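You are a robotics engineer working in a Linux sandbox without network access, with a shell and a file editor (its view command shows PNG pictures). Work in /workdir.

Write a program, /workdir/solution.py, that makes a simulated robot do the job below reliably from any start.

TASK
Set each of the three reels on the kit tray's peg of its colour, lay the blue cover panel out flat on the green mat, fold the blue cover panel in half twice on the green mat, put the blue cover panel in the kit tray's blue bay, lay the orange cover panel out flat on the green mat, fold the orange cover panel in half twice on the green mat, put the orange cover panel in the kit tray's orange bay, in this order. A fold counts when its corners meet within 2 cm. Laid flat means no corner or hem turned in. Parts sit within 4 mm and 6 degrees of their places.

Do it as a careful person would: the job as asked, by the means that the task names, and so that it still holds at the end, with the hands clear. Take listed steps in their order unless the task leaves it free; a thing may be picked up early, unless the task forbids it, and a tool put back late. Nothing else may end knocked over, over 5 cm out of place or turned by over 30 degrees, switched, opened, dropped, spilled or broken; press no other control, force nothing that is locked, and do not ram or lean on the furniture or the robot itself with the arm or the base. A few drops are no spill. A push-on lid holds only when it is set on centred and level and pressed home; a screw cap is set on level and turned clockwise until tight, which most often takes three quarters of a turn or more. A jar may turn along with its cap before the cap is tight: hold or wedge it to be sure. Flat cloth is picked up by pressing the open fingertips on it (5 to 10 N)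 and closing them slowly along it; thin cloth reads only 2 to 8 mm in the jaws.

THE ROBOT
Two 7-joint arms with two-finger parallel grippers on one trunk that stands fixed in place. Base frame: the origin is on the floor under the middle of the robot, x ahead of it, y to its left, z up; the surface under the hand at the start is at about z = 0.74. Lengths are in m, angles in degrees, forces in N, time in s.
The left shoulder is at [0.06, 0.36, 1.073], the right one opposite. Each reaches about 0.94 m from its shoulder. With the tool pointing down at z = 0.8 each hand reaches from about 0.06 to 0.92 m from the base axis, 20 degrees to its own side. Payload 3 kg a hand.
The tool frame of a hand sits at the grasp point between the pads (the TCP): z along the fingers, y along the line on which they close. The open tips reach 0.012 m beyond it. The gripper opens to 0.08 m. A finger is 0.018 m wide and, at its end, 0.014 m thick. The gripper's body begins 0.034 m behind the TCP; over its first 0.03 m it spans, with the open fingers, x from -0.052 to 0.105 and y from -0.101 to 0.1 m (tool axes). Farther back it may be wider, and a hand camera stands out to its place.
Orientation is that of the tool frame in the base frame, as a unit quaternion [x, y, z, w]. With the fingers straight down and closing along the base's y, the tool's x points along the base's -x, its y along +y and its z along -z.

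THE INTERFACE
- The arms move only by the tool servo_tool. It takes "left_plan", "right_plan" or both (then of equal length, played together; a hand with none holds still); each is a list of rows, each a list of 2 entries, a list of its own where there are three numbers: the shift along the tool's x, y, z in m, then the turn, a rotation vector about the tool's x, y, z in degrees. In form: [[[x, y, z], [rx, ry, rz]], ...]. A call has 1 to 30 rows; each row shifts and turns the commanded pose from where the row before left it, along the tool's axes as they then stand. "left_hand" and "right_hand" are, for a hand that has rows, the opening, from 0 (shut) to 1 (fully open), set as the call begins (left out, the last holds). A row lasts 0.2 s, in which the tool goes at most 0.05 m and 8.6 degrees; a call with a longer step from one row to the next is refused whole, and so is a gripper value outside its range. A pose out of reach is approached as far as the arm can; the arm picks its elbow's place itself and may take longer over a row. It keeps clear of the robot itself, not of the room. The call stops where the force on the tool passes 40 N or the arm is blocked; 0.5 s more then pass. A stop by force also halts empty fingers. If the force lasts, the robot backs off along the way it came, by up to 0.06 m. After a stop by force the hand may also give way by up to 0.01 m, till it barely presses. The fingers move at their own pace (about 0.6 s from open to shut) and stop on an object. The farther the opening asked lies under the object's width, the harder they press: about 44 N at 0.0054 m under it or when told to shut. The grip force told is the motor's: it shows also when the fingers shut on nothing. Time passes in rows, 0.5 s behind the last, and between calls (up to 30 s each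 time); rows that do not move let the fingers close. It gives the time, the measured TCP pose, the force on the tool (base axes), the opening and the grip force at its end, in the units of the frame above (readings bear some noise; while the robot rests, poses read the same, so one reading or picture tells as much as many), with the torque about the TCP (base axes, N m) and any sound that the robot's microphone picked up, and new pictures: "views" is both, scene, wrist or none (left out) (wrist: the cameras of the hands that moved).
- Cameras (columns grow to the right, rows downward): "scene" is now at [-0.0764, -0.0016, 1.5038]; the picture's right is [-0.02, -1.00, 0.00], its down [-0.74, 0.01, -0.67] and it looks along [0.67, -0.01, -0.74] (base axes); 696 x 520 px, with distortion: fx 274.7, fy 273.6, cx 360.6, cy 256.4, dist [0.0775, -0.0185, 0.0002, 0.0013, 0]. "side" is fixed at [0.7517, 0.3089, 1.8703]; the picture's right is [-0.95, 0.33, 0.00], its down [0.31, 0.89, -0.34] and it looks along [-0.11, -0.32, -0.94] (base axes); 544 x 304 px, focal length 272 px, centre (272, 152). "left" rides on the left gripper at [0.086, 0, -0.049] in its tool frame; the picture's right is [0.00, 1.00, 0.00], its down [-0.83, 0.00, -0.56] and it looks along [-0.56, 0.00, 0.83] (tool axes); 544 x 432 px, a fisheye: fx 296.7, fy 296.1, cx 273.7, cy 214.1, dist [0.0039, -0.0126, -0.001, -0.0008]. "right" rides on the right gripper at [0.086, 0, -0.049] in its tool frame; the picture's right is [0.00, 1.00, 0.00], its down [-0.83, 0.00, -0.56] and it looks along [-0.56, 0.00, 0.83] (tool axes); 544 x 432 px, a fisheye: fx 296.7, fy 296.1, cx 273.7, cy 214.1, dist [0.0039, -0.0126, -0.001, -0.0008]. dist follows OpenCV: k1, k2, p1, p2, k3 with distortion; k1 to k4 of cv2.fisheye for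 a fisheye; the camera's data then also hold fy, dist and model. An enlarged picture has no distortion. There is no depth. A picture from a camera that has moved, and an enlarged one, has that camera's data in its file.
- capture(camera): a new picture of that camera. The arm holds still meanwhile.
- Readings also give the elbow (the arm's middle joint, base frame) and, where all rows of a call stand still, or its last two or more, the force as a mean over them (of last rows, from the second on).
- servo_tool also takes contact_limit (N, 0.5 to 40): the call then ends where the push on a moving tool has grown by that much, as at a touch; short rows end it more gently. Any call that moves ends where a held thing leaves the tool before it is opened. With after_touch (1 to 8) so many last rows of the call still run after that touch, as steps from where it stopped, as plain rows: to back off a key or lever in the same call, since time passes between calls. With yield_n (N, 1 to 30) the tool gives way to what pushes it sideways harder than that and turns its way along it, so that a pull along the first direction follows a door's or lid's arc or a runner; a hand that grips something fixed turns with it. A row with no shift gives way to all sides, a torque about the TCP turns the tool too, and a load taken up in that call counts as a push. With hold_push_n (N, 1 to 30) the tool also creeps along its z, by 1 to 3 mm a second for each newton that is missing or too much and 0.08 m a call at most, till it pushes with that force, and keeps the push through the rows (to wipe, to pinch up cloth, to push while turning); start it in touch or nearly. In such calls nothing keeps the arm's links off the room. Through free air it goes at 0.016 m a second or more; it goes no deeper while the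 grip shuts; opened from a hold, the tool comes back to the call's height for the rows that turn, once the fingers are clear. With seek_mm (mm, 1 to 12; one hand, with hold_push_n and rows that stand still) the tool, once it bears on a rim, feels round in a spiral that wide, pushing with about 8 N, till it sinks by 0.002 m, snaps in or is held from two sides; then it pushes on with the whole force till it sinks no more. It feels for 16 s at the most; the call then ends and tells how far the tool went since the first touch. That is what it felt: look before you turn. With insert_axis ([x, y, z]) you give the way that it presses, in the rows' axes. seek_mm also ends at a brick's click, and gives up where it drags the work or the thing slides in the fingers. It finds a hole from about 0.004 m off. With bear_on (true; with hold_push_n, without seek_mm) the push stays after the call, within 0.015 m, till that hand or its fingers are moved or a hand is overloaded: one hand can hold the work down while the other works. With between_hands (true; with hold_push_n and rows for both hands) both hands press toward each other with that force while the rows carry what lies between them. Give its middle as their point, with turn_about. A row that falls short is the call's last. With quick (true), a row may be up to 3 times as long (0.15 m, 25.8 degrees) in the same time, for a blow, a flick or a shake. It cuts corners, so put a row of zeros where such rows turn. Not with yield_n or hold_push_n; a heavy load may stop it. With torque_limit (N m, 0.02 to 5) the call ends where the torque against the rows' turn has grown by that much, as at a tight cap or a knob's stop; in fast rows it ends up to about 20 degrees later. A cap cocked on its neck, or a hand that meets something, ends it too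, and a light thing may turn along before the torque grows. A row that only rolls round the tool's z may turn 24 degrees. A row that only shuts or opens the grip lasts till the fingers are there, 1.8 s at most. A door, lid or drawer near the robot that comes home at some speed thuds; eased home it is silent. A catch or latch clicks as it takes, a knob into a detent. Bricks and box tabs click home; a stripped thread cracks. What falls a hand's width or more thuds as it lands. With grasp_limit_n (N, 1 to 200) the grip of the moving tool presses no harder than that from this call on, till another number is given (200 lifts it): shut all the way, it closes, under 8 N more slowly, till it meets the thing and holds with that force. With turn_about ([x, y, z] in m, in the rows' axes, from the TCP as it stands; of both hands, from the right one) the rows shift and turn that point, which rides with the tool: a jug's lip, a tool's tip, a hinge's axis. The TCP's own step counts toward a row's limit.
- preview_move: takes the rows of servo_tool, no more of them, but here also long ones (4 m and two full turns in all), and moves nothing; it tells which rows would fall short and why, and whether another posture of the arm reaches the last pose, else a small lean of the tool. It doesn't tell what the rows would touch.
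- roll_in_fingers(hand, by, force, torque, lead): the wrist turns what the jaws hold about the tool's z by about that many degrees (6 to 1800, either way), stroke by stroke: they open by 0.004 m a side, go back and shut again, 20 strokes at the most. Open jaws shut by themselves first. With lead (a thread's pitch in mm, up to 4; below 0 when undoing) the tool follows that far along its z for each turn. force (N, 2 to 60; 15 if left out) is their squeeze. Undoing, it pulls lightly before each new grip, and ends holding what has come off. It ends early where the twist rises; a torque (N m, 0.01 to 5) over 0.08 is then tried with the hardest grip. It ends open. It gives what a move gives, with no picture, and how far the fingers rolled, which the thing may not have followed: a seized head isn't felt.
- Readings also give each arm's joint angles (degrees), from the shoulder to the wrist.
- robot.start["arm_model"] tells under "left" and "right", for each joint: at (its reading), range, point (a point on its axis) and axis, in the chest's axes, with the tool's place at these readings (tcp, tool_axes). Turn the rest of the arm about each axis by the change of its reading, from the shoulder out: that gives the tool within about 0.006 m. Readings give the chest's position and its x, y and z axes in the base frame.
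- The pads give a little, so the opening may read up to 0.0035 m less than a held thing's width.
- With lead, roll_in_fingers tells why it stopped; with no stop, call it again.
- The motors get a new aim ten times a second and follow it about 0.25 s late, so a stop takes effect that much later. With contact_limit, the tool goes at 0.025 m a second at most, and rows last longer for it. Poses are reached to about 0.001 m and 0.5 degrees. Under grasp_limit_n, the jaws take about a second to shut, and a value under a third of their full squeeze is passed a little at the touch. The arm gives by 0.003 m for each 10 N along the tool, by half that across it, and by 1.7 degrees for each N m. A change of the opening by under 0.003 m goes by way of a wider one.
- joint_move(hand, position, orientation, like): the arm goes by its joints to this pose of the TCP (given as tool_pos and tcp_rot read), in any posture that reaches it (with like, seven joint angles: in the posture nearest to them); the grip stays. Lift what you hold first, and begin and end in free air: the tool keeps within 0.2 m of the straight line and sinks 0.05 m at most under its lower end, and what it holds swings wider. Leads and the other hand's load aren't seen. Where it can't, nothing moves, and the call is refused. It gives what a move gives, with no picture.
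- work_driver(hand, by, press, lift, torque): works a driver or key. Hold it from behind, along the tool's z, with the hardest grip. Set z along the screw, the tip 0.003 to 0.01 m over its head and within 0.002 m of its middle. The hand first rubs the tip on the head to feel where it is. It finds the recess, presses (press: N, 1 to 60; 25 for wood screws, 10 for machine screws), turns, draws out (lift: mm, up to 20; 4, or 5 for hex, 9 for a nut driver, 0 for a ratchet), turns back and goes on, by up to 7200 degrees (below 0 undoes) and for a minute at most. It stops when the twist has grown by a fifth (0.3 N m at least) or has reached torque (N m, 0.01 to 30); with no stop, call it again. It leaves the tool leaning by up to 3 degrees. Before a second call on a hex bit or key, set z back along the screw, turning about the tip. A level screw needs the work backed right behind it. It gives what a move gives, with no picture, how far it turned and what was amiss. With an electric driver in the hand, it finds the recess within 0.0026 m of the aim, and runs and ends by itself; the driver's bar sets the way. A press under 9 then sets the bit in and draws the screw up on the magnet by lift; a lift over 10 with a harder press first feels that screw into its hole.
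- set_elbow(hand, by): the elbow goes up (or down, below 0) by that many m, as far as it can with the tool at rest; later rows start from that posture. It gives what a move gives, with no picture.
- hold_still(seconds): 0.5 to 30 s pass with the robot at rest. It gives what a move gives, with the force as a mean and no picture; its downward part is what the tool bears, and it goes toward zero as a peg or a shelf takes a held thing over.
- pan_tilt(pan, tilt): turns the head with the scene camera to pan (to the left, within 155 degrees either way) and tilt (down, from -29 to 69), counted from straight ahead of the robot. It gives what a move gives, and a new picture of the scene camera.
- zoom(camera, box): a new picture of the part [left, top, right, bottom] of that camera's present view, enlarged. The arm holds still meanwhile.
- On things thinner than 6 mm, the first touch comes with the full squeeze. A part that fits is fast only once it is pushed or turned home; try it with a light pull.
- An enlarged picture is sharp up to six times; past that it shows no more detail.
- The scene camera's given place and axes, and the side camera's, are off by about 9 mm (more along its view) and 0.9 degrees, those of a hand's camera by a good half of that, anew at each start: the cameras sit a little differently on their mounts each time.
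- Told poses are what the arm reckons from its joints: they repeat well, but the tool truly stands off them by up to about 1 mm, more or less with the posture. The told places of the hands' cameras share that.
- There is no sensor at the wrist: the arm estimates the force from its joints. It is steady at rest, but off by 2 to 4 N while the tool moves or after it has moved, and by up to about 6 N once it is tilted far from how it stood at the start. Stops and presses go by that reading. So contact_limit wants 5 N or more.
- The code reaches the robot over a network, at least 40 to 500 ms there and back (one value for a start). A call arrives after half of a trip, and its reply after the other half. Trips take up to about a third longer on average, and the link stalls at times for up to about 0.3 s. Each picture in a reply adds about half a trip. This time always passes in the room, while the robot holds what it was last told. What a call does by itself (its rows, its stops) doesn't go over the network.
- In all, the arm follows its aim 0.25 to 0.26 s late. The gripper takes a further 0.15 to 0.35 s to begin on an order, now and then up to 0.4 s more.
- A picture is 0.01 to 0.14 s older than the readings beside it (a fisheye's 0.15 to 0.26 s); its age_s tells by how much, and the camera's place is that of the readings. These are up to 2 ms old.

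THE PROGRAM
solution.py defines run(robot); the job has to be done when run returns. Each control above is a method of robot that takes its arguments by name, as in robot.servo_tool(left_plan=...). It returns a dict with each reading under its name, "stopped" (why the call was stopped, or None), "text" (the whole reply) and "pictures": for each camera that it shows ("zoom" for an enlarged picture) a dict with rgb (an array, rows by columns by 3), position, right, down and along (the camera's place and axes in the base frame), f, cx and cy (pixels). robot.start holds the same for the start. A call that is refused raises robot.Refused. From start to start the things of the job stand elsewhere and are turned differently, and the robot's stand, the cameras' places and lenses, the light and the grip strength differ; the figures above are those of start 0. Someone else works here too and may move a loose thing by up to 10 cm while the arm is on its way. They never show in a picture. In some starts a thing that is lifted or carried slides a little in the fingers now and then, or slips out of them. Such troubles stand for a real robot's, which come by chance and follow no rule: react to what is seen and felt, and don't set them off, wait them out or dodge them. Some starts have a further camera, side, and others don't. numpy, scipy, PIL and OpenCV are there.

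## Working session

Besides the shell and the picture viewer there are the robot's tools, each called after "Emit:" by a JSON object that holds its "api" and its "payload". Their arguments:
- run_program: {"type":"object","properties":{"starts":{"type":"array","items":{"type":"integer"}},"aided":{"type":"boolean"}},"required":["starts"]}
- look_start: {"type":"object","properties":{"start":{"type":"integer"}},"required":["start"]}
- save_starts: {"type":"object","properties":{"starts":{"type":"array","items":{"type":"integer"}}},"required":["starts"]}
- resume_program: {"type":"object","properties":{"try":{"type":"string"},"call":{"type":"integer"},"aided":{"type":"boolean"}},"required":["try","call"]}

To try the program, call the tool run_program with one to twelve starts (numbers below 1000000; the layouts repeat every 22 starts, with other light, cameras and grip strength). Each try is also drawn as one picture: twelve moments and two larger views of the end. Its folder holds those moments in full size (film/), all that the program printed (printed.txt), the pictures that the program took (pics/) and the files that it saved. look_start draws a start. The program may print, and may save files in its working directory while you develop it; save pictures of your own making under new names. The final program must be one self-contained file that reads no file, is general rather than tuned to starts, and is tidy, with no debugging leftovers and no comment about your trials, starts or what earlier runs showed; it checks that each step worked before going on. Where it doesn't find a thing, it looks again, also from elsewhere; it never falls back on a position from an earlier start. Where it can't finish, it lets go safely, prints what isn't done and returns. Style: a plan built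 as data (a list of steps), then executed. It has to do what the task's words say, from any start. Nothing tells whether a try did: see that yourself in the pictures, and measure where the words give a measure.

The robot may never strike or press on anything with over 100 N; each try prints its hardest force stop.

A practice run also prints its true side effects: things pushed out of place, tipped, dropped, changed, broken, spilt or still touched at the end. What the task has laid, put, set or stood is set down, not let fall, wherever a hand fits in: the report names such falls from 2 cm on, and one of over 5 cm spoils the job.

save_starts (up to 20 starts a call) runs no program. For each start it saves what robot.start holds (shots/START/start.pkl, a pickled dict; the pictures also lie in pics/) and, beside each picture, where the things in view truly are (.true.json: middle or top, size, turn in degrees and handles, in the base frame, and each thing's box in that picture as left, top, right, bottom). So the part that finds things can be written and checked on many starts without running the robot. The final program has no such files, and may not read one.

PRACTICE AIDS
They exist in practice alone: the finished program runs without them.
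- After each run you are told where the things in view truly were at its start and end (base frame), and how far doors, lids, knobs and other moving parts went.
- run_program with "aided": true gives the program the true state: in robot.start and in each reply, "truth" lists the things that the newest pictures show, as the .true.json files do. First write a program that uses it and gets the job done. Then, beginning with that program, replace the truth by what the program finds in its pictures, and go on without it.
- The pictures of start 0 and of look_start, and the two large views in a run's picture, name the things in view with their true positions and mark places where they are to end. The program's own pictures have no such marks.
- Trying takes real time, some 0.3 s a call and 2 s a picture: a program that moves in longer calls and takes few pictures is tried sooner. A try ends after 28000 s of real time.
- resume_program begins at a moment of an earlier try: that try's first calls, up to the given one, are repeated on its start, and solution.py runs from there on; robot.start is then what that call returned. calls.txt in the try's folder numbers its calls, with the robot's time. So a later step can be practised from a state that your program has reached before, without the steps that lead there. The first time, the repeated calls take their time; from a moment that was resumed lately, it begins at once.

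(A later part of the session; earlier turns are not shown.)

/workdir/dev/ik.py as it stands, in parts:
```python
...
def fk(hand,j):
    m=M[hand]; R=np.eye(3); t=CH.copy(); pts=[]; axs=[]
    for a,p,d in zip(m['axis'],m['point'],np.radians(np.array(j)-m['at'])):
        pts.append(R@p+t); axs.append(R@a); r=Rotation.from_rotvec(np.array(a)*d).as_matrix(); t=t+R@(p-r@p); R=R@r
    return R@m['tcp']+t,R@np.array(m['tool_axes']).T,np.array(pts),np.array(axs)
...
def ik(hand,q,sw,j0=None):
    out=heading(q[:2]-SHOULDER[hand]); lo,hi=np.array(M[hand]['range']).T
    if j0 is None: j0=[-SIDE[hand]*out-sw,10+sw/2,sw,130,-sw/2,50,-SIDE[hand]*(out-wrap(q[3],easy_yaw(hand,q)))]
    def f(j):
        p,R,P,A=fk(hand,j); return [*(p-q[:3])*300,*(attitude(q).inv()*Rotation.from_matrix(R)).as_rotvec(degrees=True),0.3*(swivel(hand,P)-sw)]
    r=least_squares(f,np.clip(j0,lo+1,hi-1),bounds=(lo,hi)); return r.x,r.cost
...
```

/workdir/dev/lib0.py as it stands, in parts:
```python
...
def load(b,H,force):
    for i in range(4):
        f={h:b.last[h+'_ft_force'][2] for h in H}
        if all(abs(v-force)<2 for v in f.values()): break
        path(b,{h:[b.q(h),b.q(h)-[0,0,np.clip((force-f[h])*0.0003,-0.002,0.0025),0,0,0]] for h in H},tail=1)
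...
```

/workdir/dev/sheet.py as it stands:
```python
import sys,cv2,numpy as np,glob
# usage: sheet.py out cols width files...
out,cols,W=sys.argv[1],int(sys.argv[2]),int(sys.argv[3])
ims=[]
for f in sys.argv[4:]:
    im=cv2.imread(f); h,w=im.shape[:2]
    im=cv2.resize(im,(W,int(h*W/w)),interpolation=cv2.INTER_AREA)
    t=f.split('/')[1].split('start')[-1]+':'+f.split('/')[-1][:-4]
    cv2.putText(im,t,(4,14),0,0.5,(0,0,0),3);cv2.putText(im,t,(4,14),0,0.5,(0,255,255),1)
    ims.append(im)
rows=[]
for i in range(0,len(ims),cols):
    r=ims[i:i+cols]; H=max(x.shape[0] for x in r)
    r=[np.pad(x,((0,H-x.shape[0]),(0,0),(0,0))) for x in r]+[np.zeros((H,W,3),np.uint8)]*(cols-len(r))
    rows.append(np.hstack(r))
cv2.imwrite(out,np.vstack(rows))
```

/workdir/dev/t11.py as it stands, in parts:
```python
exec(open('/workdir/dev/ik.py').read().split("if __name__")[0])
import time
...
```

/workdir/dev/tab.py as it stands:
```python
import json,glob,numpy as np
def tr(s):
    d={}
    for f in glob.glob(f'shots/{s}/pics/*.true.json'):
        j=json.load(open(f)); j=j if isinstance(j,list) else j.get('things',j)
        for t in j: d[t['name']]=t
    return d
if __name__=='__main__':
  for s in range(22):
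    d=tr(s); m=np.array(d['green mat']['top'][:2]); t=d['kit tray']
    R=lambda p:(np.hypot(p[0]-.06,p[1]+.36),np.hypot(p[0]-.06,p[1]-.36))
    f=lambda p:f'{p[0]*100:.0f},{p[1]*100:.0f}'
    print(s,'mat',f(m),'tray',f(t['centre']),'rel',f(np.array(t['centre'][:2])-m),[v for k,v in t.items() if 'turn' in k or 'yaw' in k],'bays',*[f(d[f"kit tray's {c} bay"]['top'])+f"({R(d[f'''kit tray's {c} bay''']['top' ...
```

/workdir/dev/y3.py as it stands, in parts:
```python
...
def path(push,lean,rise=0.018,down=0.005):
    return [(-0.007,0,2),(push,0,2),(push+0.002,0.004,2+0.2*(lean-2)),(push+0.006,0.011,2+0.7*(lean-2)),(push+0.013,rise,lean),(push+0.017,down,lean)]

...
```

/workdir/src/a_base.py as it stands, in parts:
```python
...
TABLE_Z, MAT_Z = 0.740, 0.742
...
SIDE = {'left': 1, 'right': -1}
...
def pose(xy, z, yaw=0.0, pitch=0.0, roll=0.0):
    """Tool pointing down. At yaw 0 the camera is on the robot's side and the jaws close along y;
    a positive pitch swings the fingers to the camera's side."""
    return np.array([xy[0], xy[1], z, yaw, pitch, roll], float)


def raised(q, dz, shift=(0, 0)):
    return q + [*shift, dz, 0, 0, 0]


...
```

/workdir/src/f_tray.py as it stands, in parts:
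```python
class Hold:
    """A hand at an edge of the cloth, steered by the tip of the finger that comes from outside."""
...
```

```bash
cd /workdir
ls runs/073_start10/ | tr '\n' ' '; grep -E "MOVE" runs/073_start{1,4}/trace.txt | cut -c150-900; grep -E "risen" runs/073_start{1,4,10,8}/trace.txt | cut -c1-200; grep -E "STOP|press l" runs/073_start{6,11,2,8}/trace.txt | cut -c1-220; python3 -c "
import pickle;s=pickle.load(open('shots/0/start.pkl','rb'));print(s['arm_model']['right']['range'])"
```

```text
calls.txt film film.png log.pkl my_003_calibrate.png my_004_calibrate.png my_006_calibrate.png my_009_calibrate.png my_011_calibrate.png my_014_overview.png my_016_take_reel.png my_021_mount_reel.png my_027_mount_reel.png my_029_overview.png my_030_free_spot.png my_032_take_reel.png my_041_take_reel.png my_046_mount_reel.png my_052_mount_reel.png my_054_overview.png my_055_free_spot.png my_057_take_reel.png my_066_take_reel.png my_071_mount_reel.png my_077_mount_reel.png my_079_overview.png my_082_shift_tray.png my_091_overview.png my_092_see_panel.png my_100_see_panel.png my_101_see_panel.png my_109_see_panel.png my_117_see_panel.png my_118_see_panel.png my_119_see_panel.png my_128_pinch.png my_136_see_from_above.png my_147_shot.png my_159_see_from_above.png my_161_overview.png my_163_see_from_above.png my_178__scooped.png my_181__go2.png my_183__go2.png my_190_see_from_above.png my_192_see_panel.png my_202_see_panel.png my_218__peeled.png my_225_see_panel.png my_226_see_panel.png my_227_see_panel.png my_236_pinch.png my_244_see_from_above.png my_255_shot.png my_267_see_from_above.png my_269_overview.png my_271_see_from_above.png my_287__scooped.png my_290__go2.png my_292__go2.png my_299_see_from_above.png my_301_overview.png my_304_shift_tray.png my_313_overview.png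 my_314_run.png pics printed.txt solution.py trace.txt  F0 w2.1 r:-30,16,94 y91 r0.43 F-1 w1.8 time_s: 223.6 left_tool_pos: [0.4125, 0.0177, 0.831] left_tcp_rot: [0.706, 0.697, -0.118, 0.046] left_ft_force: [0.0, 0.0, 0.5] left_moment: [0.05, 0.01, -0.04] left_gripper_width: 0.0021 left_grasp_force: 28.9 left_joint angles: [-13.4, 26.6, 49.8, 141.2, -17.3, 19.4, -41.6] left_elbow: [0.2589, 0.3418, 1.3319] right_tool_pos: [0.4111, -0.1194, 0.8361] right_tcp_rot: [0.706, -0.697, -0.109, -0.053] right_ft_force: [ [([14.7, 28.9, 11.2, 118.7, -164.1, -32.6, 100.3], [0.272, -0.288, 1.311]), ([-13.4, 26.6, 49.8, 141.2, -17.3, 19.4, -41.6], [0.2589, 0.3418, 1.3319])]
 F1 w2.0 r:-71,-122,136 y91 r0.44 F4 w1.7 time_s: 237.0 left_tool_pos: [0.4221, 0.0281, 0.874] left_tcp_rot: [0.711, 0.694, -0.084, 0.074] left_ft_force: [0.0, -0.6, 0.8] left_moment: [0.2, 0.02, -0.13] left_gripper_width: 0.002 left_grasp_force: 36.2 left_joint angles: [-29.0, 23.8, 64.2, 143.2, -27.2, 21.9, -34.4] left_elbow: [0.2361, 0.3731, 1.3481] right_tool_pos: [0.4183, -0.1064, 0.8782] right_tcp_rot: [0.71, -0.694, -0.077, -0.087] right_ft_force: [-0 [([20.2, 22.0, 7.5, 119.9, -163.6, -32.7, 102.4], [0.239, -0.2829, 1.3349]), ([-29.0, 23.8, 64.2, 143.2, -27.2, 21.9, -34.4], [0.2361, 0.3731, 1.3481])]
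runs/073_start1/trace.txt:[125 t209 w457] >> risen l[38,20,12,144,-124,15,78] r[28,14,13,155,-150,16,96]
runs/073_start4/trace.txt:[133 t225 w445] >> risen l[13,24,29,143,-124,18,66] r[19,18,17,148,-147,14,87]
runs/073_start10/trace.txt:[141 t251 w494] >> risen l[-22,45,53,135,-116,31,34] r[-39,46,57,143,-124,31,30]
runs/073_start10/trace.txt:[249 t447 w1008] >> risen l[-22,46,53,134,-116,31,33] r[-39,46,57,142,-124,31,30]
runs/073_start8/trace.txt:[120 t212 w426] >> risen l[-19,40,54,141,-119,32,43] r[-37,41,58,149,-128,31,41]
runs/073_start8/trace.txt:[255 t438 w1033] >> risen l[-20,42,54,141,-119,32,42] r[-36,41,58,148,-127,30,40]
runs/073_start6/trace.txt:[65 t100 w177] press l:305,407,12 y-10 r0.68 F7 w80.0 j6 [38]
runs/073_start6/trace.txt:[74 t116 w216] press l:27,435,12 y14 r0.41 F8 w80.0 j6 [31]
runs/073_start6/trace.txt:[129 t201 w402] STOP sink row 7 (left hand): the force on the tool passed its limit at 40 N (th l:-126,-2,15 y-181 r0.47 F1 w38.5 r:122,-9,15 y178 r0.59 F2 w38.7
runs/073_start6/trace.txt:[131 t204 w411] STOP sink row 7 (left hand): the force on the tool passed its limit at 40 N (th l:-126,-0,16 y-182 r0.47 F2 w38.5 r:122,-9,15 y178 r0.59 F2 w38.7
runs/073_start6/trace.txt:[133 t207 w421] STOP sink row 7 (left hand): the force on the tool passed its limit at 40 N (th l:-125,-2,16 y-182 r0.47 F2 w38.5 r:122,-9,15 y178 r0.59 F-0 w38.7
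runs/073_start6/trace.txt:[146 t229 w457] STOP sink row 7 (left hand): the force on the tool passed its limit at 40 N (th l:-125,-1,16 y-181 r0.47 F2 w39.4 r:123,-9,14 y179 r0.59 F2 w38.7
runs/073_start6/trace.txt:[148 t232 w464] press l:-126,-2,15 y-182 r0.47 F8 w39.4 r:122,-9,14 y178 r0.59 F6 w38.9 j6 [34, 37]
runs/073_start6/trace.txt:[149 t235 w474] STOP pinch row 1 (left hand): the force on the tool passed its limit at 40 N (th l:-126,-2,16 y-182 r0.47 F2 w1.8 r:122,-9,15 y178 r0.59 F1 w1.8
runs/073_start11/trace.txt:[49 t76 w143] STOP _move2 row 7 (right hand): the held thing left the tool; the commanded pose  r:230,-83,149 y85 r0.72 F1 w0.0
runs/073_start11/trace.txt:[58 t88 w169] press l:222,360,11 y19 r0.65 F5 w80.0 j6 [37]
runs/073_start11/trace.txt:[67 t103 w206] press l:56,452,11 y-1 r0.50 F6 w80.0 j6 [34]
runs/073_start11/trace.txt:[104 t158 w358] STOP sink row 4 (left hand): the force on the tool passed its limit at 40 N (th l:-124,-16,15 y-177 r0.47 F1 w38.6 r:124,-3,15 y183 r0.67 F0 w38.9
runs/073_start11/trace.txt:[107 t163 w371] STOP sink row 4 (left hand): the force on the tool passed its limit at 40 N (th l:-123,-16,15 y-177 r0.47 F2 w38.6 r:125,-4,15 y183 r0.67 F0 w38.9
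runs/073_start11/trace.txt:[109 t167 w382] STOP sink row 7 (left hand): the force on the tool passed its limit at 40 N (th l:-124,-17,15 y-177 r0.47 F0 w38.6 r:125,-3,15 y183 r0.67 F1 w38.9
runs/073_start11/trace.txt:[123 t190 w422] STOP sink row 4 (left hand): the force on the tool passed its limit at 40 N (th l:-124,-17,14 y-177 r0.47 F4 w38.6 r:125,-3,15 y183 r0.67 F-0 w38.9
runs/073_start11/trace.txt:[125 t193 w431] press l:-124,-17,14 y-177 r0.47 F7 w38.6 r:125,-3,15 y183 r0.67 F6 w38.9 j6 [34, 47]
runs/073_start11/trace.txt:[127 t198 w449] STOP pinch row 2 (left hand): the force on the tool passed its limit at 40 N (th l:-124,-16,15 y-177 r0.47 F0 w1.7 r:126,-4,15 y183 r0.67 F0 w2.0
runs/073_start11/trace.txt:[152 t247 w601] STOP recover row 1 (left hand): the force on the tool changed by as much as was as l:-184,14,26 y-89 r0.41 F3 w2.0 r:-185,-123,25 y89 r0.35 F1 w1.7
runs/073_start2/trace.txt:[89 t130 w237] press l:256,384,11 y10 r0.64 F4 w80.0 j6 [38]
runs/073_start2/trace.txt:[98 t146 w278] press l:23,431,11 y21 r0.42 F7 w80.0 j6 [31]
runs/073_start2/trace.txt:[107 t162 w317] press l:9,268,11 y-7 r0.39 F6 w43.7 j6 [29]
runs/073_start2/trace.txt:[134 t204 w444] press l:-133,23,14 y-187 r0.37 F10 w39.0 r:114,-6,14 y173 r0.65 F7 w39.4 j6 [63, 42]
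runs/073_start2/trace.txt:[136 t209 w464] STOP pinch row 2 (left hand): the force on the tool passed its limit at 40 N (th l:-133,23,15 y-187 r0.37 F1 w2.0 r:114,-5,15 y174 r0.65 F1 w2.0
runs/073_start8/trace.txt:[73 t117 w196] press l:218,360,11 y-100 r0.70 F4 w80.0 j6 [40]
runs/073_start8/trace.txt:[82 t133 w235] press l:47,289,11 y-4 r0.54 F6 w80.0 j6 [35]
runs/073_start8/trace.txt:[91 t149 w269] press l:26,164,13 y-90 r0.56 F5 w80.0 j6 [36]
runs/073_start8/trace.txt:[104 t174 w334] press l:-112,7,15 y-181 r0.54 F9 w38.7 r:137,4,14 y180 r0.70 F5 w39.0 j6 [39, 52]
runs/073_start8/trace.txt:[159 t273 w612] STOP _move2 row 3 (right hand): the held thing left the tool; the commanded pose  r:-31,1,25 y90 r0.55 F-1 w7.0
runs/073_start8/trace.txt:[203 t339 w813] press l:164,401,12 y-0 r0.64 F5 w80.0 j6 [37]
runs/073_start8/trace.txt:[239 t399 w935] press l:-139,-12,15 y-177 r0.53 F8 w39.0 r:109,5,14 y184 r0.67 F8 w39.3 j6 [35, 48]
runs/073_start8/trace.txt:[291 t494 w1258] STOP scoop row 1 (right hand): the held thing left the tool; the commanded pose  r:-42,7,15 y87 r0.55 F2 w9.7
[[-164.0, 164.0], [-99.0, 99.0], [-164.0, 164.0], [6.0, 174.0], [-164.0, 164.0], [-33.0, 179.0], [-209.0, 119.0]]
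```

```bash
cd /workdir; for s in 1 4 2 10 8; do echo "== $s"; grep -B3 -E "risen" runs/073_start$s/trace.txt | head -4 | cut -c1-150; done; echo; for s in 13 15 6; do echo "== $s"; grep -E "see |slide|peel|lifted" runs/073_start$s/trace.txt | sed -E 's/^\[[0-9]+ t[0-9]+ w[0-9]+\] //' | head -12 | cut -c1-190; done; rm -f dev/s.png; python3 dev/sheet.py dev/s.png 3 544 runs/073_start10/my_{178,183,190}_*.png runs/073_start10/my_{287,292,299}_*.png
```

```text
== 1
[122 t201 w438] jm r [29, -13, -3, 167, -135, -1, 74] [0.0681, -0.36, 1.3989] err 0,1,-1
[123 t204 w441] jm l [32, -6, 10, 161, -99, 5, 52] [0.0949, 0.321, 1.3949] err 0,-1,0
[124 t206 w444] SHORT _move2 ached as far as the arm can: row 6 (row 6: the arm would meet the robot's body; short by 0.005 m and 0.0 degrees) right_t
[125 t209 w457] >> risen l[38,20,12,144,-124,15,78] r[28,14,13,155,-150,16,96]
== 4
[128 t210 w417] == fold the blue panel in half True elbow-wall 0.24 elbowz 1.20
[130 t216 w423] jm r [13, -5, 14, 157, -143, -3, 84] [0.1061, -0.329, 1.3952] err 0,-0,0
[131 t219 w426] jm l [6, -2, 28, 156, -105, 2, 51] [0.12, 0.315, 1.3911] err 0,-0,0
[133 t225 w445] >> risen l[13,24,29,143,-124,18,66] r[19,18,17,148,-147,14,87]
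== 2
[147 t234 w535] jm r [22, -12, 8, 166, -134, -1, 77] [0.0689, -0.3441, 1.3992] err 0,0,0
[148 t238 w538] jm l [27, -7, 13, 162, -105, 3, 57] [0.0889, 0.3241, 1.3962] err 0,0,0
[149 t239 w541] SHORT _move2 ached as far as the arm can: row 6 (row 6: the arm would meet the robot's body; short by 0.005 m and 0.0 degrees) right_t
[150 t243 w555] >> risen l[34,19,16,147,-127,16,80] r[30,15,14,154,-146,16,95]
== 10
[136 t237 w469] == fold the blue panel in half True elbow-wall 0.34 elbowz 1.16
[138 t242 w474] jm r [-65, 22, 78, 153, -102, 12, 20] [0.1901, -0.446, 1.3602] err 0,0,0
[139 t245 w477] jm l [-43, 21, 68, 147, -96, 16, 25] [0.2179, 0.4009, 1.356] err 0,0,0
[141 t251 w494] >> risen l[-22,45,53,135,-116,31,34] r[-39,46,57,143,-124,31,30]
== 8
[115 t197 w402] == fold the blue panel in half True elbow-wall 0.29 elbowz 1.19
[117 t203 w407] jm r [-76, 8, 92, 156, -116, 2, 43] [0.15, -0.3791, 1.386] err 0,-0,0
[118 t206 w410] jm l [-39, 9, 68, 152, -100, 7, 37] [0.1701, 0.3511, 1.3808] err -0,0,0
[120 t212 w426] >> risen l[-19,40,54,141,-119,32,43] r[-37,41,58,149,-128,31,41]

== 13
see orange @211,270 yaw 8.3 size 296,346 area 0.985 diag 430,444 | F open 1.0 380,120,-2 320,456,-2 41,414,1 102,80,0 top2
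slide True to 285,390 -8
see orange @284,390 yaw 0.6 size 295,346 area 0.988 diag 431,444 | F open 1.0 432,216,-2 419,558,-2 137,554,-1 152,215,-2 top0
see blue @-68,358 yaw -0.4 size 288,346 area 0.927 diag 438,396 | F open 1.0 -212,533,-32 -208,193,-37 51,183,2 52,525,-1 top2
slide True to 0,405 0
see blue @-20,407 yaw -1.3 size 289,347 area 0.990 diag 436,441 | F open 1.0 -161,579,-2 -161,237,-2 121,229,-2 121,571,-1 top0
peel r:-21,249,15 y-1 r0.75 F-0 w1.8 | 336,149,-2 -6,134,-2 -6,-136,-2 335,-132,-1
lifted
see blue @-5,15 yaw 5.0 size 295,350 area 0.963 diag 415,413 | F open 0.97 -157,159,0 -113,-151,1 97,-89,7 123,165,2 top23
see blue @-5,15 yaw 4.8 size 293,350 area 0.958 diag 415,413 | F open 0.97 -157,159,0 -113,-151,1 97,-89,7 123,165,2 top23
see orange @283,389 yaw 0.6 size 294,346 area 0.988 diag 431,444 | F open 1.0 432,216,-2 419,558,-2 137,554,-1 152,215,-2 top0
see blue @-5,15 yaw 4.9 size 295,350 area 0.963 diag 415,413 | F open 0.97 -157,159,0 -113,-151,1 97,-89,7 123,165,2 top23
== 15
see orange @170,328 yaw 6.2 size 294,347 area 0.983 diag 431,444 | F open 1.0 334,172,-2 287,509,-2 7,478,0 54,141,0 top2
slide True to 285,390 -6
see orange @286,389 yaw 0.1 size 294,345 area 0.985 diag 432,443 | F open 1.0 432,216,-2 423,557,-2 141,557,-1 150,217,-2 top0
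see blue @-75,331 yaw 20.6 size 331,364 area 0.927 diag 435,367 | F open 1.0 -222,496,-54 -185,162,-2 93,211,-2 24,545,-1 top2
slide True to 0,405 -21
see blue @2,419 yaw -5.2 size 310,349 area 0.958 diag 447,412 | F open 1.0 -109,620,-4 -162,282,-2 115,231,-2 154,567,22 top22
peel r:4,266,16 y-5 r0.77 F-0 w1.7 | 351,147,-2 9,163,-2 -14,-108,-2 325,-119,22
lifted
see blue @-5,13 yaw -2.9 size 293,352 area 0.949 diag 415,411 | F open 0.96 -135,183,0 -154,-132,0 80,-103,6 142,147,2 top21
see blue @-4,12 yaw -2.8 size 292,352 area 0.943 diag 415,411 | F open 0.96 -135,183,0 -154,-132,0 80,-103,6 142,147,2 top21
see orange @285,390 yaw -0.2 size 294,346 area 0.983 diag 432,443 | F open 1.0 432,216,-2 423,557,-2 141,557,0 150,217,-2 top0
see blue @-5,13 yaw -3.1 size 292,352 area 0.949 diag 415,411 | F open 0.96 -135,183,0 -154,-132,0 80,-103,6 142,147,2 top21
== 6
see orange @188,326 yaw -10.3 size 295,346 area 0.984 diag 430,444 | F open 1.0 304,130,-2 354,467,-2 76,516,-1 27,179,0 top2
slide True to 285,390 10
see orange @286,389 yaw 0.5 size 293,346 area 0.986 diag 432,442 | F open 1.0 434,216,-2 423,557,-2 141,556,-1 152,215,-2 top0
see blue @-81,336 yaw 14.0 size 308,353 area 0.960 diag 436,399 | F open 1.0 -219,492,-54 -193,157,-4 85,197,-1 26,533,-1 top2
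slide True to 0,405 -14
see blue @0,414 yaw -2.5 size 294,346 area 0.970 diag 441,426 | F open 1.0 -129,596,-2 -150,256,-2 131,231,-2 149,570,7 top7
peel TROUBLE the fingers did not get hold of the cloth r:1,258,15 y-2 r0.70 F1 w0.0
see orange @290,392 yaw -0.6 size 289,345 area 0.965 diag 430,436 | F open 1.0 434,215,-2 426,556,-2 151,557,6 152,219,-2 top6
see blue @0,414 yaw -2.5 size 293,345 area 0.967 diag 441,425 | F open 1.0 -129,596,-2 -150,256,-2 130,231,-2 149,570,7 top7
peel r:1,260,15 y-3 r0.70 F2 w2.0 | 344,146,-2 2,146,-2 -7,-126,-1 332,-134,0
lifted
see blue @-9,-6 yaw -2.2 size 296,347 area 0.993 diag 434,447 | F open 1.0 -147,168,0 -148,-173,0 129,-183,0 131,158,2 top12
```

View /workdir/dev/s.png

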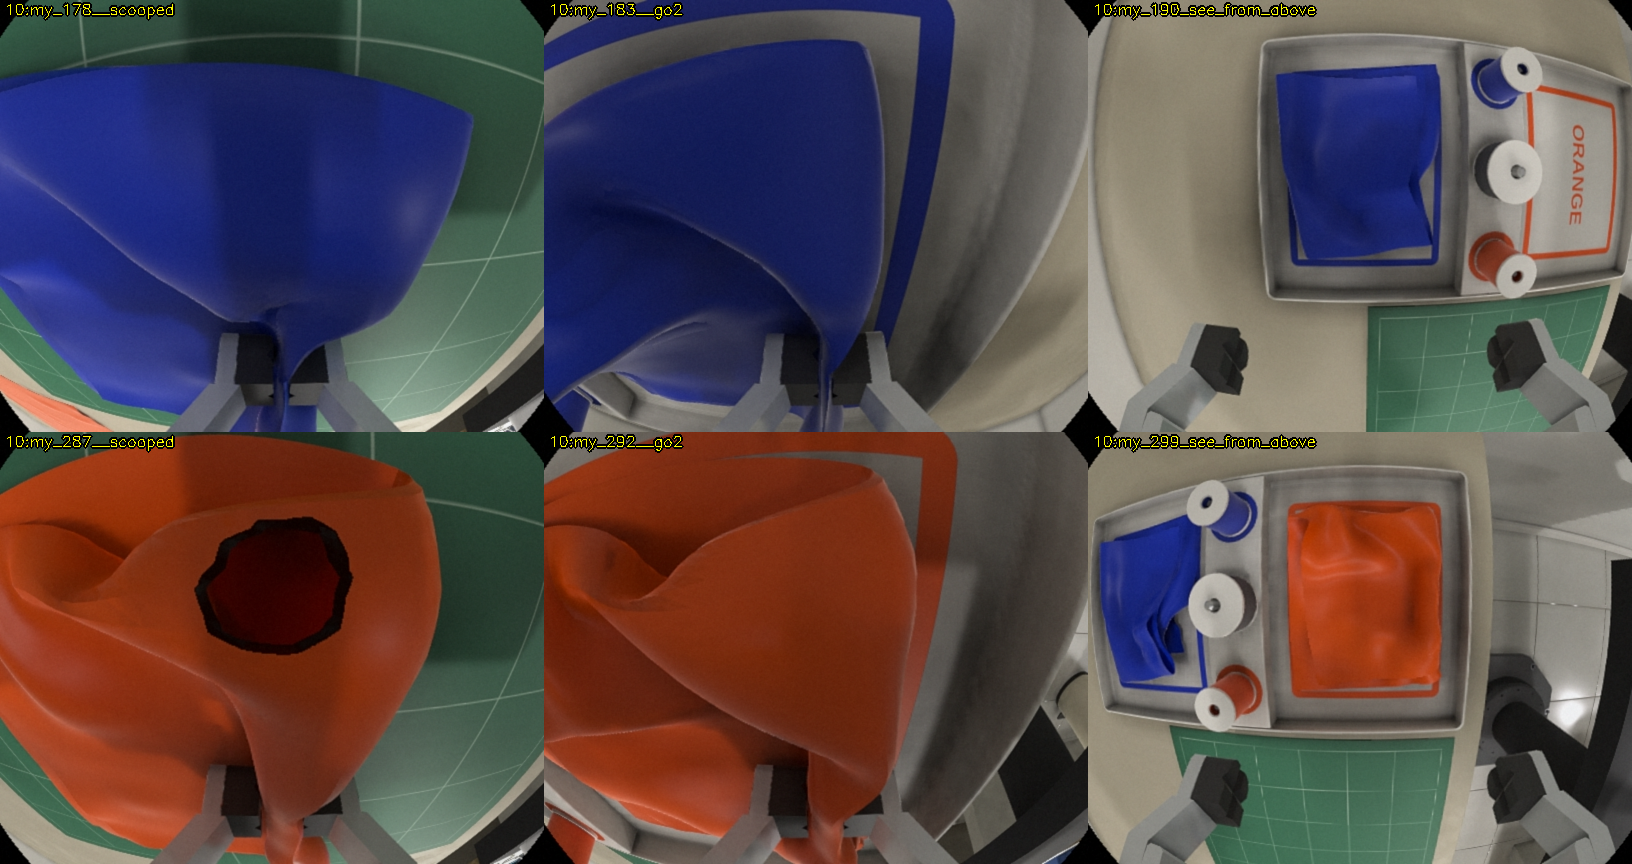

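```bash
cd /workdir; for f in runs/071_start*/trace.txt; do grep -q risen $f && { echo "== $f"; grep -B4 -A4 -E "risen" $f | grep -E "jm|risen|SHORT|above|MOVE" | cut -c1-190; }; done; grep -h risen runs/072_start{18,40,62}/trace.txt; rm -f dev/s.png; python3 dev/sheet.py dev/s.png 4 420 $(ls runs/073_start13/my_*_peeled.png | head -1) $(ls runs/073_start13/my_*see_panel.png | tail -1) $(ls runs/073_start8/my_*see_from_above.png | sed -n 5p) $(ls runs/073_start8/my_*shot.png | tail -1) $(ls runs/073_start10/my_*see_from_above.png | sed -n '1p;5p;6p') $(ls runs/073_start5/my_*see_from_above.png | head -1)
```

```text
== runs/071_start10/trace.txt
[138 t240 w444] above blue @-63,40 yaw 0.0 size 293,176 area 0.495 | H near -8,5 far -6,0 ang 0.2 top13
[140 t245 w447] jm r [34, 0, -6, 155, 32, 22, -92] [0.131, -0.3218, 1.3889] err 0,0,-0
[141 t247 w450] jm l [51, 6, -12, 147, 32, 22, -81] [0.1459, 0.281, 1.378] err -0,0,-0
[143 t254 w466] >> risen l[55,30,-7,145,15,-20,-58] r[79,31,-34,137,137,10,-176]
[158 t281 w558] jm l [-13, -23, -1, 131, 0, 72, -59] [0.0138, 0.3499, 1.3959] err -0,-0,-1
[160 t284 w561] jm r [55, 36, -18, 87, -9, 74, -48] [0.2261, -0.172, 1.282] err -0,-0,-0
== runs/071_start12/trace.txt
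[107 t180 w372] above blue @-63,40 yaw 0.3 size 295,178 area 0.504 | H near -7,6 far -7,0 ang 0.8 top13
[109 t184 w375] jm r [8, -14, 34, 169, 52, 23, -98] [0.043, -0.316, 1.3961] err -0,0,-0
[110 t186 w376] jm l [9, -4, 42, 160, 41, 17, -78] [0.089, 0.3001, 1.393] err 0,0,0
[112 t193 w398] >> risen l[72,28,-11,156,20,-26,-49] r[-41,-60,117,156,132,36,-128]
[127 t219 w489] jm l [-14, -23, 0, 131, 0, 72, -58] [0.0149, 0.349, 1.3958] err 0,-0,0
[129 t224 w495] jm r [52, 23, -7, 106, -16, 71, -37] [0.19, -0.2099, 1.3321] err -1,0,-0
== runs/071_start18/trace.txt
[126 t203 w406] above blue @-63,39 yaw 0.1 size 295,176 area 0.499 | H near -7,6 far -7,0 ang 0.8 top12
[128 t207 w410] jm r [7, -14, 34, 169, 53, 22, -98] [0.041, -0.316, 1.396] err 0,0,0
[129 t209 w412] jm l [8, -4, 43, 160, 41, 16, -77] [0.09, 0.2989, 1.3921] err 0,0,1
[131 t216 w432] >> risen l[76,28,-16,156,16,-26,-45] r[-44,-55,118,156,133,33,-134]
[146 t241 w529] jm l [-13, -23, -1, 131, 0, 72, -59] [0.0142, 0.35, 1.3961] err 0,-0,-0
[148 t246 w533] jm r [52, 22, -7, 106, -16, 70, -37] [0.1901, -0.212, 1.3329] err -0,0,-0
== runs/071_start3/trace.txt
[155 t303 w537] above blue @-63,-12 yaw -0.4 size 296,176 area 0.500 | H near -8,6 far -7,2 ang 0.4 top12
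[157 t308 w542] jm r [-2, -7, 36, 162, 44, 22, -97] [0.0869, -0.3121, 1.395] err 0,1,0
[158 t311 w544] jm l [42, 2, 2, 154, 32, 18, -76] [0.1262, 0.298, 1.3872] err -0,-0,0
[160 t319 w561] >> risen l[50,29,6,149,34,-25,-72] r[102,35,-48,145,138,16,-166]
[175 t348 w654] jm l [-20, -20, -1, 128, 0, 72, -65] [0.0301, 0.35, 1.398] err -1,-0,0
[177 t352 w658] jm r [46, 28, -5, 97, -17, 72, -41] [0.218, -0.2041, 1.3129] err -0,0,-0
== runs/071_start5/trace.txt
[145 t250 w500] above blue @-67,-18 yaw 3.6 size 286,177 area 0.490 | H near -9,8 far -8,1 ang 4.4 top12
[147 t254 w503] jm r [-6, -8, 37, 163, 45, 23, -100] [0.0832, -0.312, 1.3951] err 0,1,0
[148 t257 w506] jm l [43, 3, 2, 152, 31, 18, -74] [0.1299, 0.2912, 1.385] err 0,-0,-0
[150 t265 w525] >> risen l[59,30,-2,148,28,-22,-64] r[101,34,-49,147,137,17,-167]
[157 t274 w560] SHORT _move2 proached as far as the arm can: row 6 (row 6: the arm would meet the other arm; short by 0.01 m and 1.0 degrees) right_tool_pos: [0.3924, -0.1278, 0.8085] right_
[157 t274 w560] MOVE the right hand fell short of [  0.432  -0.133   0.844  90.    -13.      5.   ] l:-156,35,60 y-92 r0.48 F0 w2.8 r:-149,-93,66 y92 r0.41 F-1 w1.9 time_s: 273.7 left_tool_p
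== runs/071_start9/trace.txt
[144 t284 w496] above blue @-63,-61 yaw 0.3 size 295,176 area 0.500 | H near -7,7 far -7,0 ang 1.0 top12
[146 t289 w499] jm r [8, -14, 34, 169, 52, 23, -98] [0.043, -0.3161, 1.396] err 0,0,0
[147 t291 w501] jm l [13, -4, 38, 160, 40, 16, -78] [0.0922, 0.3011, 1.3931] err 0,0,0
[149 t299 w520] >> risen l[74,28,-14,156,16,-25,-46] r[-44,-56,118,156,132,33,-133]
[164 t328 w614] jm l [-26, -17, 0, 125, 0, 72, -71] [0.0499, 0.355, 1.3992] err 0,-0,0
[166 t334 w619] jm r [51, 23, -6, 106, -16, 70, -37] [0.1919, -0.2112, 1.3319] err -0,-0,1
[65 t124 w351] >> risen l[74,28,-13,156,19,-26,-48] r[-41,-60,117,157,131,37,-128]
[65 t124 w361] >> risen l[71,28,-10,156,21,-26,-51] r[-41,-60,117,156,131,37,-129]
[66 t124 w372] >> risen l[76,28,-16,156,16,-25,-46] r[-41,-61,117,156,131,37,-128]
```

View /workdir/dev/s.png

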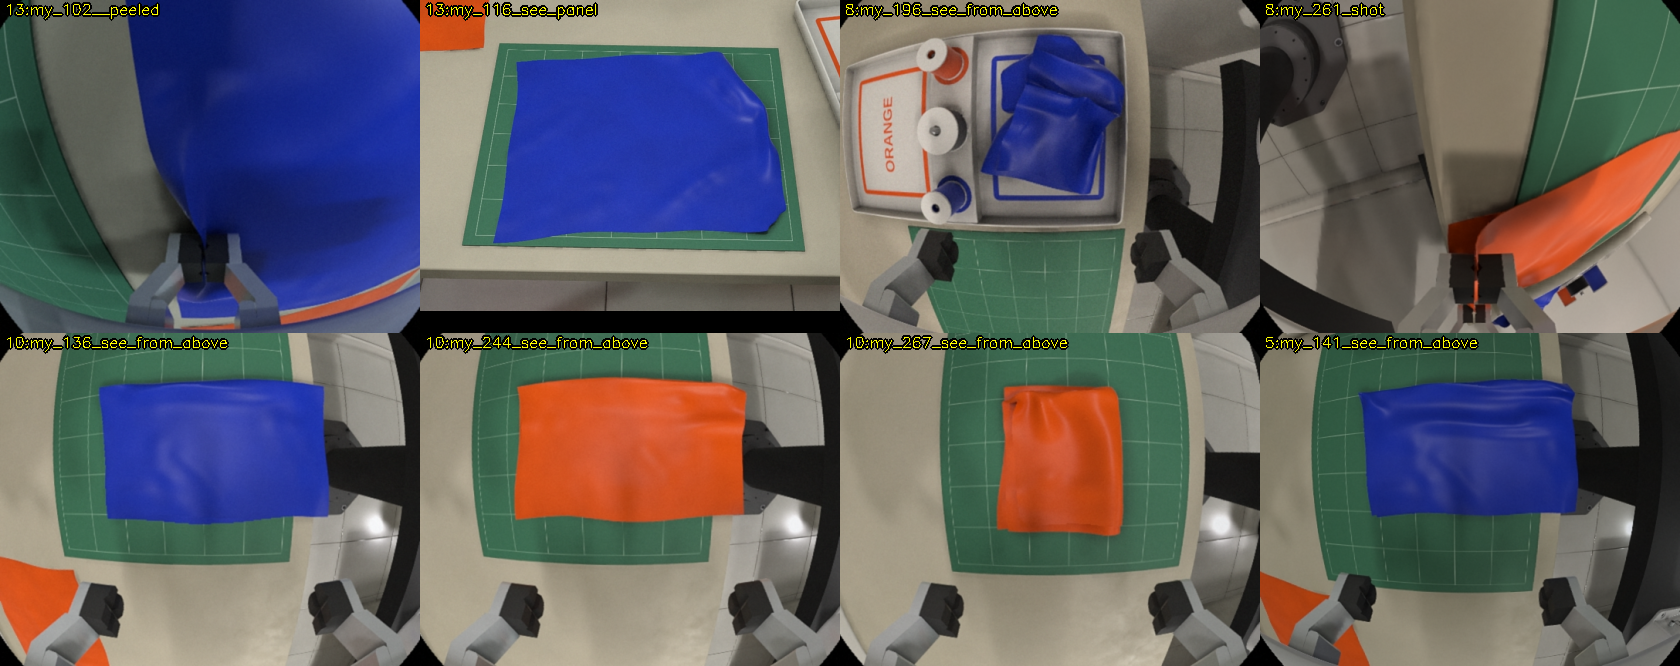

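```bash
cd /workdir; grep -E "see |slide|peel|lifted|press|pinch|gather|REFUSED|SHORT|above" runs/073_start5/trace.txt | sed -E 's/^\[[0-9]+ t[0-9]+ w[0-9]+\] //' | head -16 | cut -c1-170; echo; grep -E "see blue|slide|press" runs/071_start6/trace.txt | sed -E 's/^\[[0-9]+ t[0-9]+ w[0-9]+\] //' | head -10 | cut -c1-170; cat > dev/t12.py <<'EOF'
import sys; sys.path.insert(0,'dev')
from tab import *
for s in range(22):
    d=tr(s); m=np.array(d['green mat']['top'][:2]); o=''
    for c,(a,b) in (('blue',(1,2)),('orange',(3,0))):
        C=np.array(d[c+' cover panel']['own_corners'])[:,:2]-m; L=np.linspace(C[a],C[b],200); dep=(np.array([.16,.195])-abs(L)).min(1)
        o+=f" | {c} near {np.round(C[a]*1000).astype(int)} far {np.round(C[b]*1000).astype(int)} deepest {dep.max()*1000:.0f} ang {np.degrees(np.arctan2(*(C[b]-C[a])[::-1])):.0f}"
    print(s,o)
EOF
python3 dev/t12.py; cat dev/ik.py | head -30
```

```text
see orange @204,346 yaw -14.8 size 296,347 area 0.989 diag 432,447 | F open 1.0 302,142,-2 379,474,-2 106,545,-1 29,213,-1 top1
press l:217,394,11 y-15 r0.70 F5 w80.0 j6 [40]
slide True to 285,390 15
see orange @279,390 yaw -3.9 size 296,346 area 0.987 diag 432,445 | F open 1.0 414,208,-2 426,549,-2 145,565,-1 133,227,-2 top0
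see blue @-75,351 yaw 3.2 size 298,350 area 1.006 diag 437,444 | F open 1.0 -219,517,-19 -204,177,-5 78,185,2 57,526,-1 top2
press l:41,437,11 y3 r0.52 F7 w80.0 j6 [34]
slide True to 0,405 -3
see blue @-0,408 yaw -0.7 size 295,348 area 0.997 diag 436,439 | F open 1.0 -140,579,-2 -138,238,-2 143,232,2 142,572,0 top8
press r:-1,245,12 y-1 r0.75 F1 w43.7 j6 [46]
peel r:-0,250,15 y-0 r0.75 F-1 w1.5 | 337,148,-2 -4,132,-2 -2,-140,0 337,-134,-1
lifted
see blue @-5,-5 yaw 0.7 size 298,347 area 0.982 diag 430,448 | F open 1.0 -155,160,0 -135,-174,0 141,-175,0 124,167,2 top13
see blue @-5,-5 yaw 0.9 size 298,347 area 0.978 diag 431,448 | F open 1.0 -155,160,0 -135,-174,0 141,-175,0 124,167,2 top13
see blue @-5,-5 yaw 0.8 size 299,347 area 0.978 diag 431,449 | F open 1.0 -155,160,0 -135,-174,0 141,-175,0 124,167,2 top13
press l:-116,-5,14 y-179 r0.54 F8 w38.7 r:127,-1,15 y181 r0.69 F7 w38.4 j6 [35, 50]
pinch l:-115,-5,15 y-179 r0.54 F2 w1.5 r:128,-0,14 y181 r0.69 F6 w1.5

press l:302,397,12 y-10 r0.68 F4 w80.0
slide True to 285,390 10
see blue @-81,336 yaw 14.0 size 308,353 area 0.960 diag 436,399 | F open 1.0 -220,492,-54 -194,157,-4 84,197,-2 25,533,-1 top2
press r:40,304,11 y194 r0.76 F4 w79.8
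slide True to -15,315 -14
see blue @-17,334 yaw -2.6 size 294,349 area 0.971 diag 433,426 | F open 1.0 -146,506,-2 -167,167,0 99,179,0 135,481,-1 top14
press r:26,182,13 y87 r0.65 F6 w79.8
slide True to 0,0 3
see blue @20,8 yaw -8.5 size 293,350 area 0.982 diag 432,440 | F open 1.0 -98,197,0 -142,-141,0 124,-176,6 180,148,0 top18
press l:-13,-7,14 y-9 r0.54 F5 w80.0
0  | blue near [-213  162] far [ 52 135] deepest 60 ang -6 | orange near [ 88 137] far [369 156] deepest 58 ang 4
1  | blue near [-208  161] far [ 63 165] deepest 33 ang 1 | orange near [ 62 146] far [337 207] deepest 49 ang 13
2  | blue near [-204  159] far [ 76 185] deepest 29 ang 5 | orange near [ 71 126] far [348 174] deepest 69 ang 10
3  | blue near [-210  144] far [ 57 138] deepest 57 ang -1 | orange near [ 45 103] far [323 149] deepest 92 ang 9
4  | blue near [-207  144] far [ 65 159] deepest 46 ang 3 | orange near [ 26 225] far [294 139] deepest 10 ang -18
5  | blue near [-203  177] far [ 78 185] deepest 16 ang 2 | orange near [ 30 213] far [303 142] deepest 12 ang -15
6  | blue near [-194  158] far [ 84 198] deepest 28 ang 8 | orange near [ 26 180] far [303 131] deepest 33 ang -10
7  | blue near [-208  163] far [ 72 179] deepest 28 ang 3 | orange near [ 73 113] far [351 159] deepest 82 ang 9
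8  | blue near [-212  173] far [ 66 154] deepest 41 ang -4 | orange near [ 38 114] far [316  66] deepest 87 ang -10
9  | blue near [-213  207] far [ 50 172] deepest 23 ang -8 | orange near [ 20 225] far [281 133] deepest 14 ang -19
10  | blue near [-208  133] far [ 63 142] deepest 58 ang 2 | orange near [ 53 120] far [334 148] deepest 75 ang 6
11  | blue near [-211  191] far [ 68 179] deepest 16 ang -2 | orange near [105 118] far [372 205] deepest 55 ang 18
12  | blue near [-202  183] far [ 79 173] deepest 22 ang -2 | orange near [ 16 217] far [294 172] deepest 1 ang -9
13  | blue near [-208  194] far [ 51 184] deepest 11 ang -2 | orange near [102  81] far [380 121] deepest 58 ang 8
14  | blue near [-212  187] far [ 65 176] deepest 19 ang -2 | orange near [103 151] far [381 196] deepest 44 ang 9
15  | blue near [-185  162] far [ 93 211] deepest 24 ang 10 | orange near [ 54 141] far [334 172] deepest 54 ang 6
16  | blue near [-206  196] far [ 75 202] deepest -2 ang 1 | orange near [ 1 97] far [281  71] deepest 103 ang -5
17  | blue near [-207  163] far [ 71 188] deepest 25 ang 5 | orange near [ -5 190] far [273 146] deepest 27 ang -9
18  | blue near [-209  143] far [ 57 153] deepest 48 ang 2 | orange near [ 20 198] far [299 159] deepest 14 ang -8
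19  | blue near [-191  165] far [ 89 191] deepest 25 ang 5 | orange near [ 52 197] far [332 229] deepest -2 ang 7
20  | blue near [-203  147] far [ 48 133] deepest 62 ang -3 | orange near [143 107] far [409 201] deepest 17 ang 19
21  | blue near [-191  147] far [ 87 191] deepest 37 ang 9 | orange near [  7 150] far [267  40] deepest 77 ang -23
import pickle,sys,numpy as np
sys.path.insert(0,'/workdir/dev')
import glob
ns={}
exec(''.join(open(f).read() for f in sorted(glob.glob('/workdir/src/[a-z]_*.py'))),ns); globals().update(ns)
S=pickle.load(open('/workdir/shots/0/start.pkl','rb')); M=S['arm_model']; CH=np.array(S['chest position'])
def fk(hand,j):
    m=M[hand]; R=np.eye(3); t=CH.copy(); pts=[]; axs=[]
    for a,p,d in zip(m['axis'],m['point'],np.radians(np.array(j)-m['at'])):
        pts.append(R@p+t); axs.append(R@a); r=Rotation.from_rotvec(np.array(a)*d).as_matrix(); t=t+R@(p-r@p); R=R@r
    return R@m['tcp']+t,R@np.array(m['tool_axes']).T,np.array(pts),np.array(axs)
def swivel(hand,P):
    s,e,w=P[0],P[3],P[4]; u=unit(w-s); side=unit(np.cross(u,(0,0,1))); up=np.cross(side,u)
    return -SIDE[hand]*math.degrees(math.atan2((e-s)@side,(e-s)@up))
def ik(hand,q,sw,j0=None):
    out=heading(q[:2]-SHOULDER[hand]); lo,hi=np.array(M[hand]['range']).T
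    if j0 is None: j0=[-SIDE[hand]*out-sw,10+sw/2,sw,130,-sw/2,50,-SIDE[hand]*(out-wrap(q[3],easy_yaw(hand,q)))]
    def f(j):
        p,R,P,A=fk(hand,j); return [*(p-q[:3])*300,*(attitude(q).inv()*Rotation.from_matrix(R)).as_rotvec(degrees=True),0.3*(swivel(hand,P)-sw)]
    r=least_squares(f,np.clip(j0,lo+1,hi-1),bounds=(lo,hi)); return r.x,r.cost
def show(hand,q,sw):
    j,c=ik(hand,q,sw); p,R,P,A=fk(hand,j); return f"{hand[0]} sw{sw} {np.round(j).astype(int).tolist()} elbow {np.round(P[3],2).tolist()} wrist {np.round(P[4],2).tolist()}"+(f' COST {c:.1f}' if c>0.05 else '')
if __name__=='__main__':
    for j,h in (([52,6,-5,149,-36,19,84],'left'),([102,35,-48,145,138,16,-166],'right'),([74,28,-14,156,16,-25,-46],'left')):
        p,R,P,A=fk(h,j); print(np.round(p,3),np.round(P[3],3),round(swivel(h,P)))
    for mx in (0.44,0.49,0.59):
        print('hem, mat_x',mx)
        for hand,y in (('right',-0.0965),('left',0.035)):
            hold=Hold(np.array([mx-0.19,y]),0,-90*SIDE[hand],-13,TABLE_Z)
            for sw in (-40,-20,0,20,40,60): print(show(hand,hold.pose(-0.022,-0.019,22,0.08),sw))
```

```bash
cd /workdir; cat > dev/t13.py <<'EOF'
exec(open('/workdir/dev/ik.py').read().split("if __name__")[0])
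for mx in (0.44,0.49,0.59):
  for hand,y in (('right',-0.087),('left',0.044)):
    hold=Hold(np.array([mx-0.19,y]),0,-90*SIDE[hand],-13,TABLE_Z)
    for sw in (25,40,55):
        j=np.array([-35,40,55,155,-130,38,60.]); o=''
        for name,q in (('clamp',hold.pose(-0.025,-0.019,22,0.08)),('hover',raised(hold.pose(-0.01,0.07,22,0.08),0,(0,0.05*SIDE[hand]))),('a',hold.pose(0.03,0.04,15)),('b',hold.pose(0.082,0.09,5)),('mid',hold.pose(0.125,0.126,0)),('c',hold.pose(0.225,0.036,-12)),('end',hold.pose(0.25,0.01,-18))):
            j,c=ik(hand,q,sw,j); p,R,P,A=fk(hand,j)
            o+=f" {name} {np.round(j[3:]).astype(int).tolist()}".replace(', ',',')+(f'({j[0]:.0f},{j[1]:.0f},{j[2]:.0f}) e{P[3][1]:.2f}' if name in('hover','clamp') else '')+('!' if c>0.1 else '')
        print(mx,hand[0],sw,o)
EOF
python3 dev/t13.py
```

```text
0.44 r 25  clamp [158,-136,35,79](-10,31,50) e-0.33 hover [170,-123,25,54](-70,25,96) e-0.45 a [158,-122,23,58] b [158,-76,15,6] mid [156,-40,21,-27] c [133,-18,28,-55] end [123,-11,36,-62]
0.44 r 40  clamp [160,-135,46,66](-26,43,59) e-0.40 hover [172,-121,38,43](-70,39,91) e-0.52 a [160,-120,35,47] b [157,-86,29,10] mid [153,-62,32,-12] c [131,-43,36,-38] end [122,-35,42,-47]
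0.44 r 55  clamp [162,-136,56,55](-36,56,62) e-0.47 hover [174,-122,49,34](-72,53,86) e-0.58 a [162,-121,48,39] b [157,-92,42,11] mid [152,-74,45,-6] c [129,-60,46,-28] end [120,-52,51,-37]
0.44 l 25  clamp [153,-129,35,77](-1,33,48) e0.30 hover [165,-117,28,56](-54,25,90) e0.42 a [153,-116,24,58] b [154,-74,16,10] mid [151,-41,22,-21] c [129,-17,29,-52] end [119,-10,36,-60]
0.44 l 40  clamp [155,-129,46,66](-17,45,58) e0.37 hover [167,-117,41,47](-56,40,88) e0.48 a [155,-115,37,49] b [152,-85,30,15] mid [149,-62,33,-7] c [127,-42,36,-35] end [118,-33,41,-44]
0.44 l 55  clamp [157,-131,57,57](-27,58,63) e0.42 hover [169,-118,53,40](-58,54,85) e0.54 a [157,-117,49,42] b [152,-91,43,15] mid [147,-74,45,-1] c [125,-59,46,-25] end [116,-51,50,-34]
0.49 r 25  clamp [153,-137,31,72](-13,33,47) e-0.35 hover [163,-123,23,48](-63,25,84) e-0.45 a [153,-119,20,49] b [153,-67,15,-5] mid [149,-35,23,-34] c [124,-16,33,-58] end [113,-10,42,-65]
0.49 r 40  clamp [155,-135,42,58](-30,45,57) e-0.43 hover [166,-120,35,37](-67,40,84) e-0.52 a [155,-117,33,39] b [152,-80,29,2] mid [146,-57,34,-19] c [122,-39,40,-43] end [112,-32,47,-51]
0.49 r 55  clamp [157,-135,52,47](-40,58,62) e-0.49 hover [168,-121,47,28](-71,54,83) e-0.58 a [157,-118,45,31] b [151,-88,42,4] mid [145,-71,46,-12] c [120,-56,49,-33] end [110,-49,55,-42]
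0.49 l 25  clamp [148,-130,32,71](-5,34,45) e0.32 hover [160,-117,25,50](-50,25,80) e0.42 a [148,-113,22,49] b [149,-66,17,-1] mid [145,-36,24,-29] c [120,-15,34,-55] end [109,-9,42,-62]
0.49 l 40  clamp [150,-129,43,59](-21,46,57) e0.39 hover [162,-116,38,41](-55,40,82) e0.49 a [150,-113,34,41] b [147,-79,30,6] mid [142,-58,34,-14] c [118,-38,40,-40] end [108,-30,47,-49]
0.49 l 55  clamp [152,-131,54,49](-31,59,62) e0.45 hover [163,-118,50,33](-59,55,82) e0.54 a [152,-115,47,34] b [146,-88,43,8] mid [140,-71,46,-7] c [116,-55,49,-31] end [106,-48,54,-39]
0.59 r 25  clamp [140,-133,24,57](-16,38,41) e-0.37 hover [150,-116,18,34](-49,28,65) e-0.44 a [141,-106,16,29] b [141,-50,18,-26] mid [133,-27,29,-45] c [103,-13,44,-64] end [89,-9,55,-69]
0.59 r 40  clamp [143,-130,34,43](-32,49,54) e-0.45 hover [152,-114,30,24](-59,42,73) e-0.52 a [143,-108,29,22] b [138,-69,30,-14] mid [131,-49,38,-31] c [101,-33,49,-53] end [88,-27,58,-59]
0.59 r 55  clamp [145,-130,45,33](-43,61,61) e-0.51 hover [154,-115,43,16](-65,56,77) e-0.57 a [144,-110,41,16] b [137,-80,43,-10] mid [129,-64,49,-23] c [100,-49,57,-44] end [86,-43,64,-52]
0.59 l 25  clamp [137,-126,24,56](-9,39,40) e0.35 hover [147,-111,20,35](-39,28,62) e0.42 a [137,-101,18,29] b [136,-49,20,-21] mid [129,-28,30,-41] c [98,-12,45,-62] end [84,-8,56,-66]
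0.59 l 40  clamp [139,-125,36,44](-24,50,53) e0.41 hover [149,-112,33,27](-50,42,72) e0.49 a [139,-105,30,24] b [134,-68,31,-10] mid [127,-49,38,-27] c [97,-32,50,-50] end [83,-26,59,-57]
0.59 l 55  clamp [141,-127,47,35](-35,62,61) e0.47 hover [150,-114,45,21](-56,56,76) e0.54 a [140,-108,43,19] b [133,-80,44,-6] mid [125,-64,49,-20] c [95,-49,57,-42] end [82,-42,65,-50]
```

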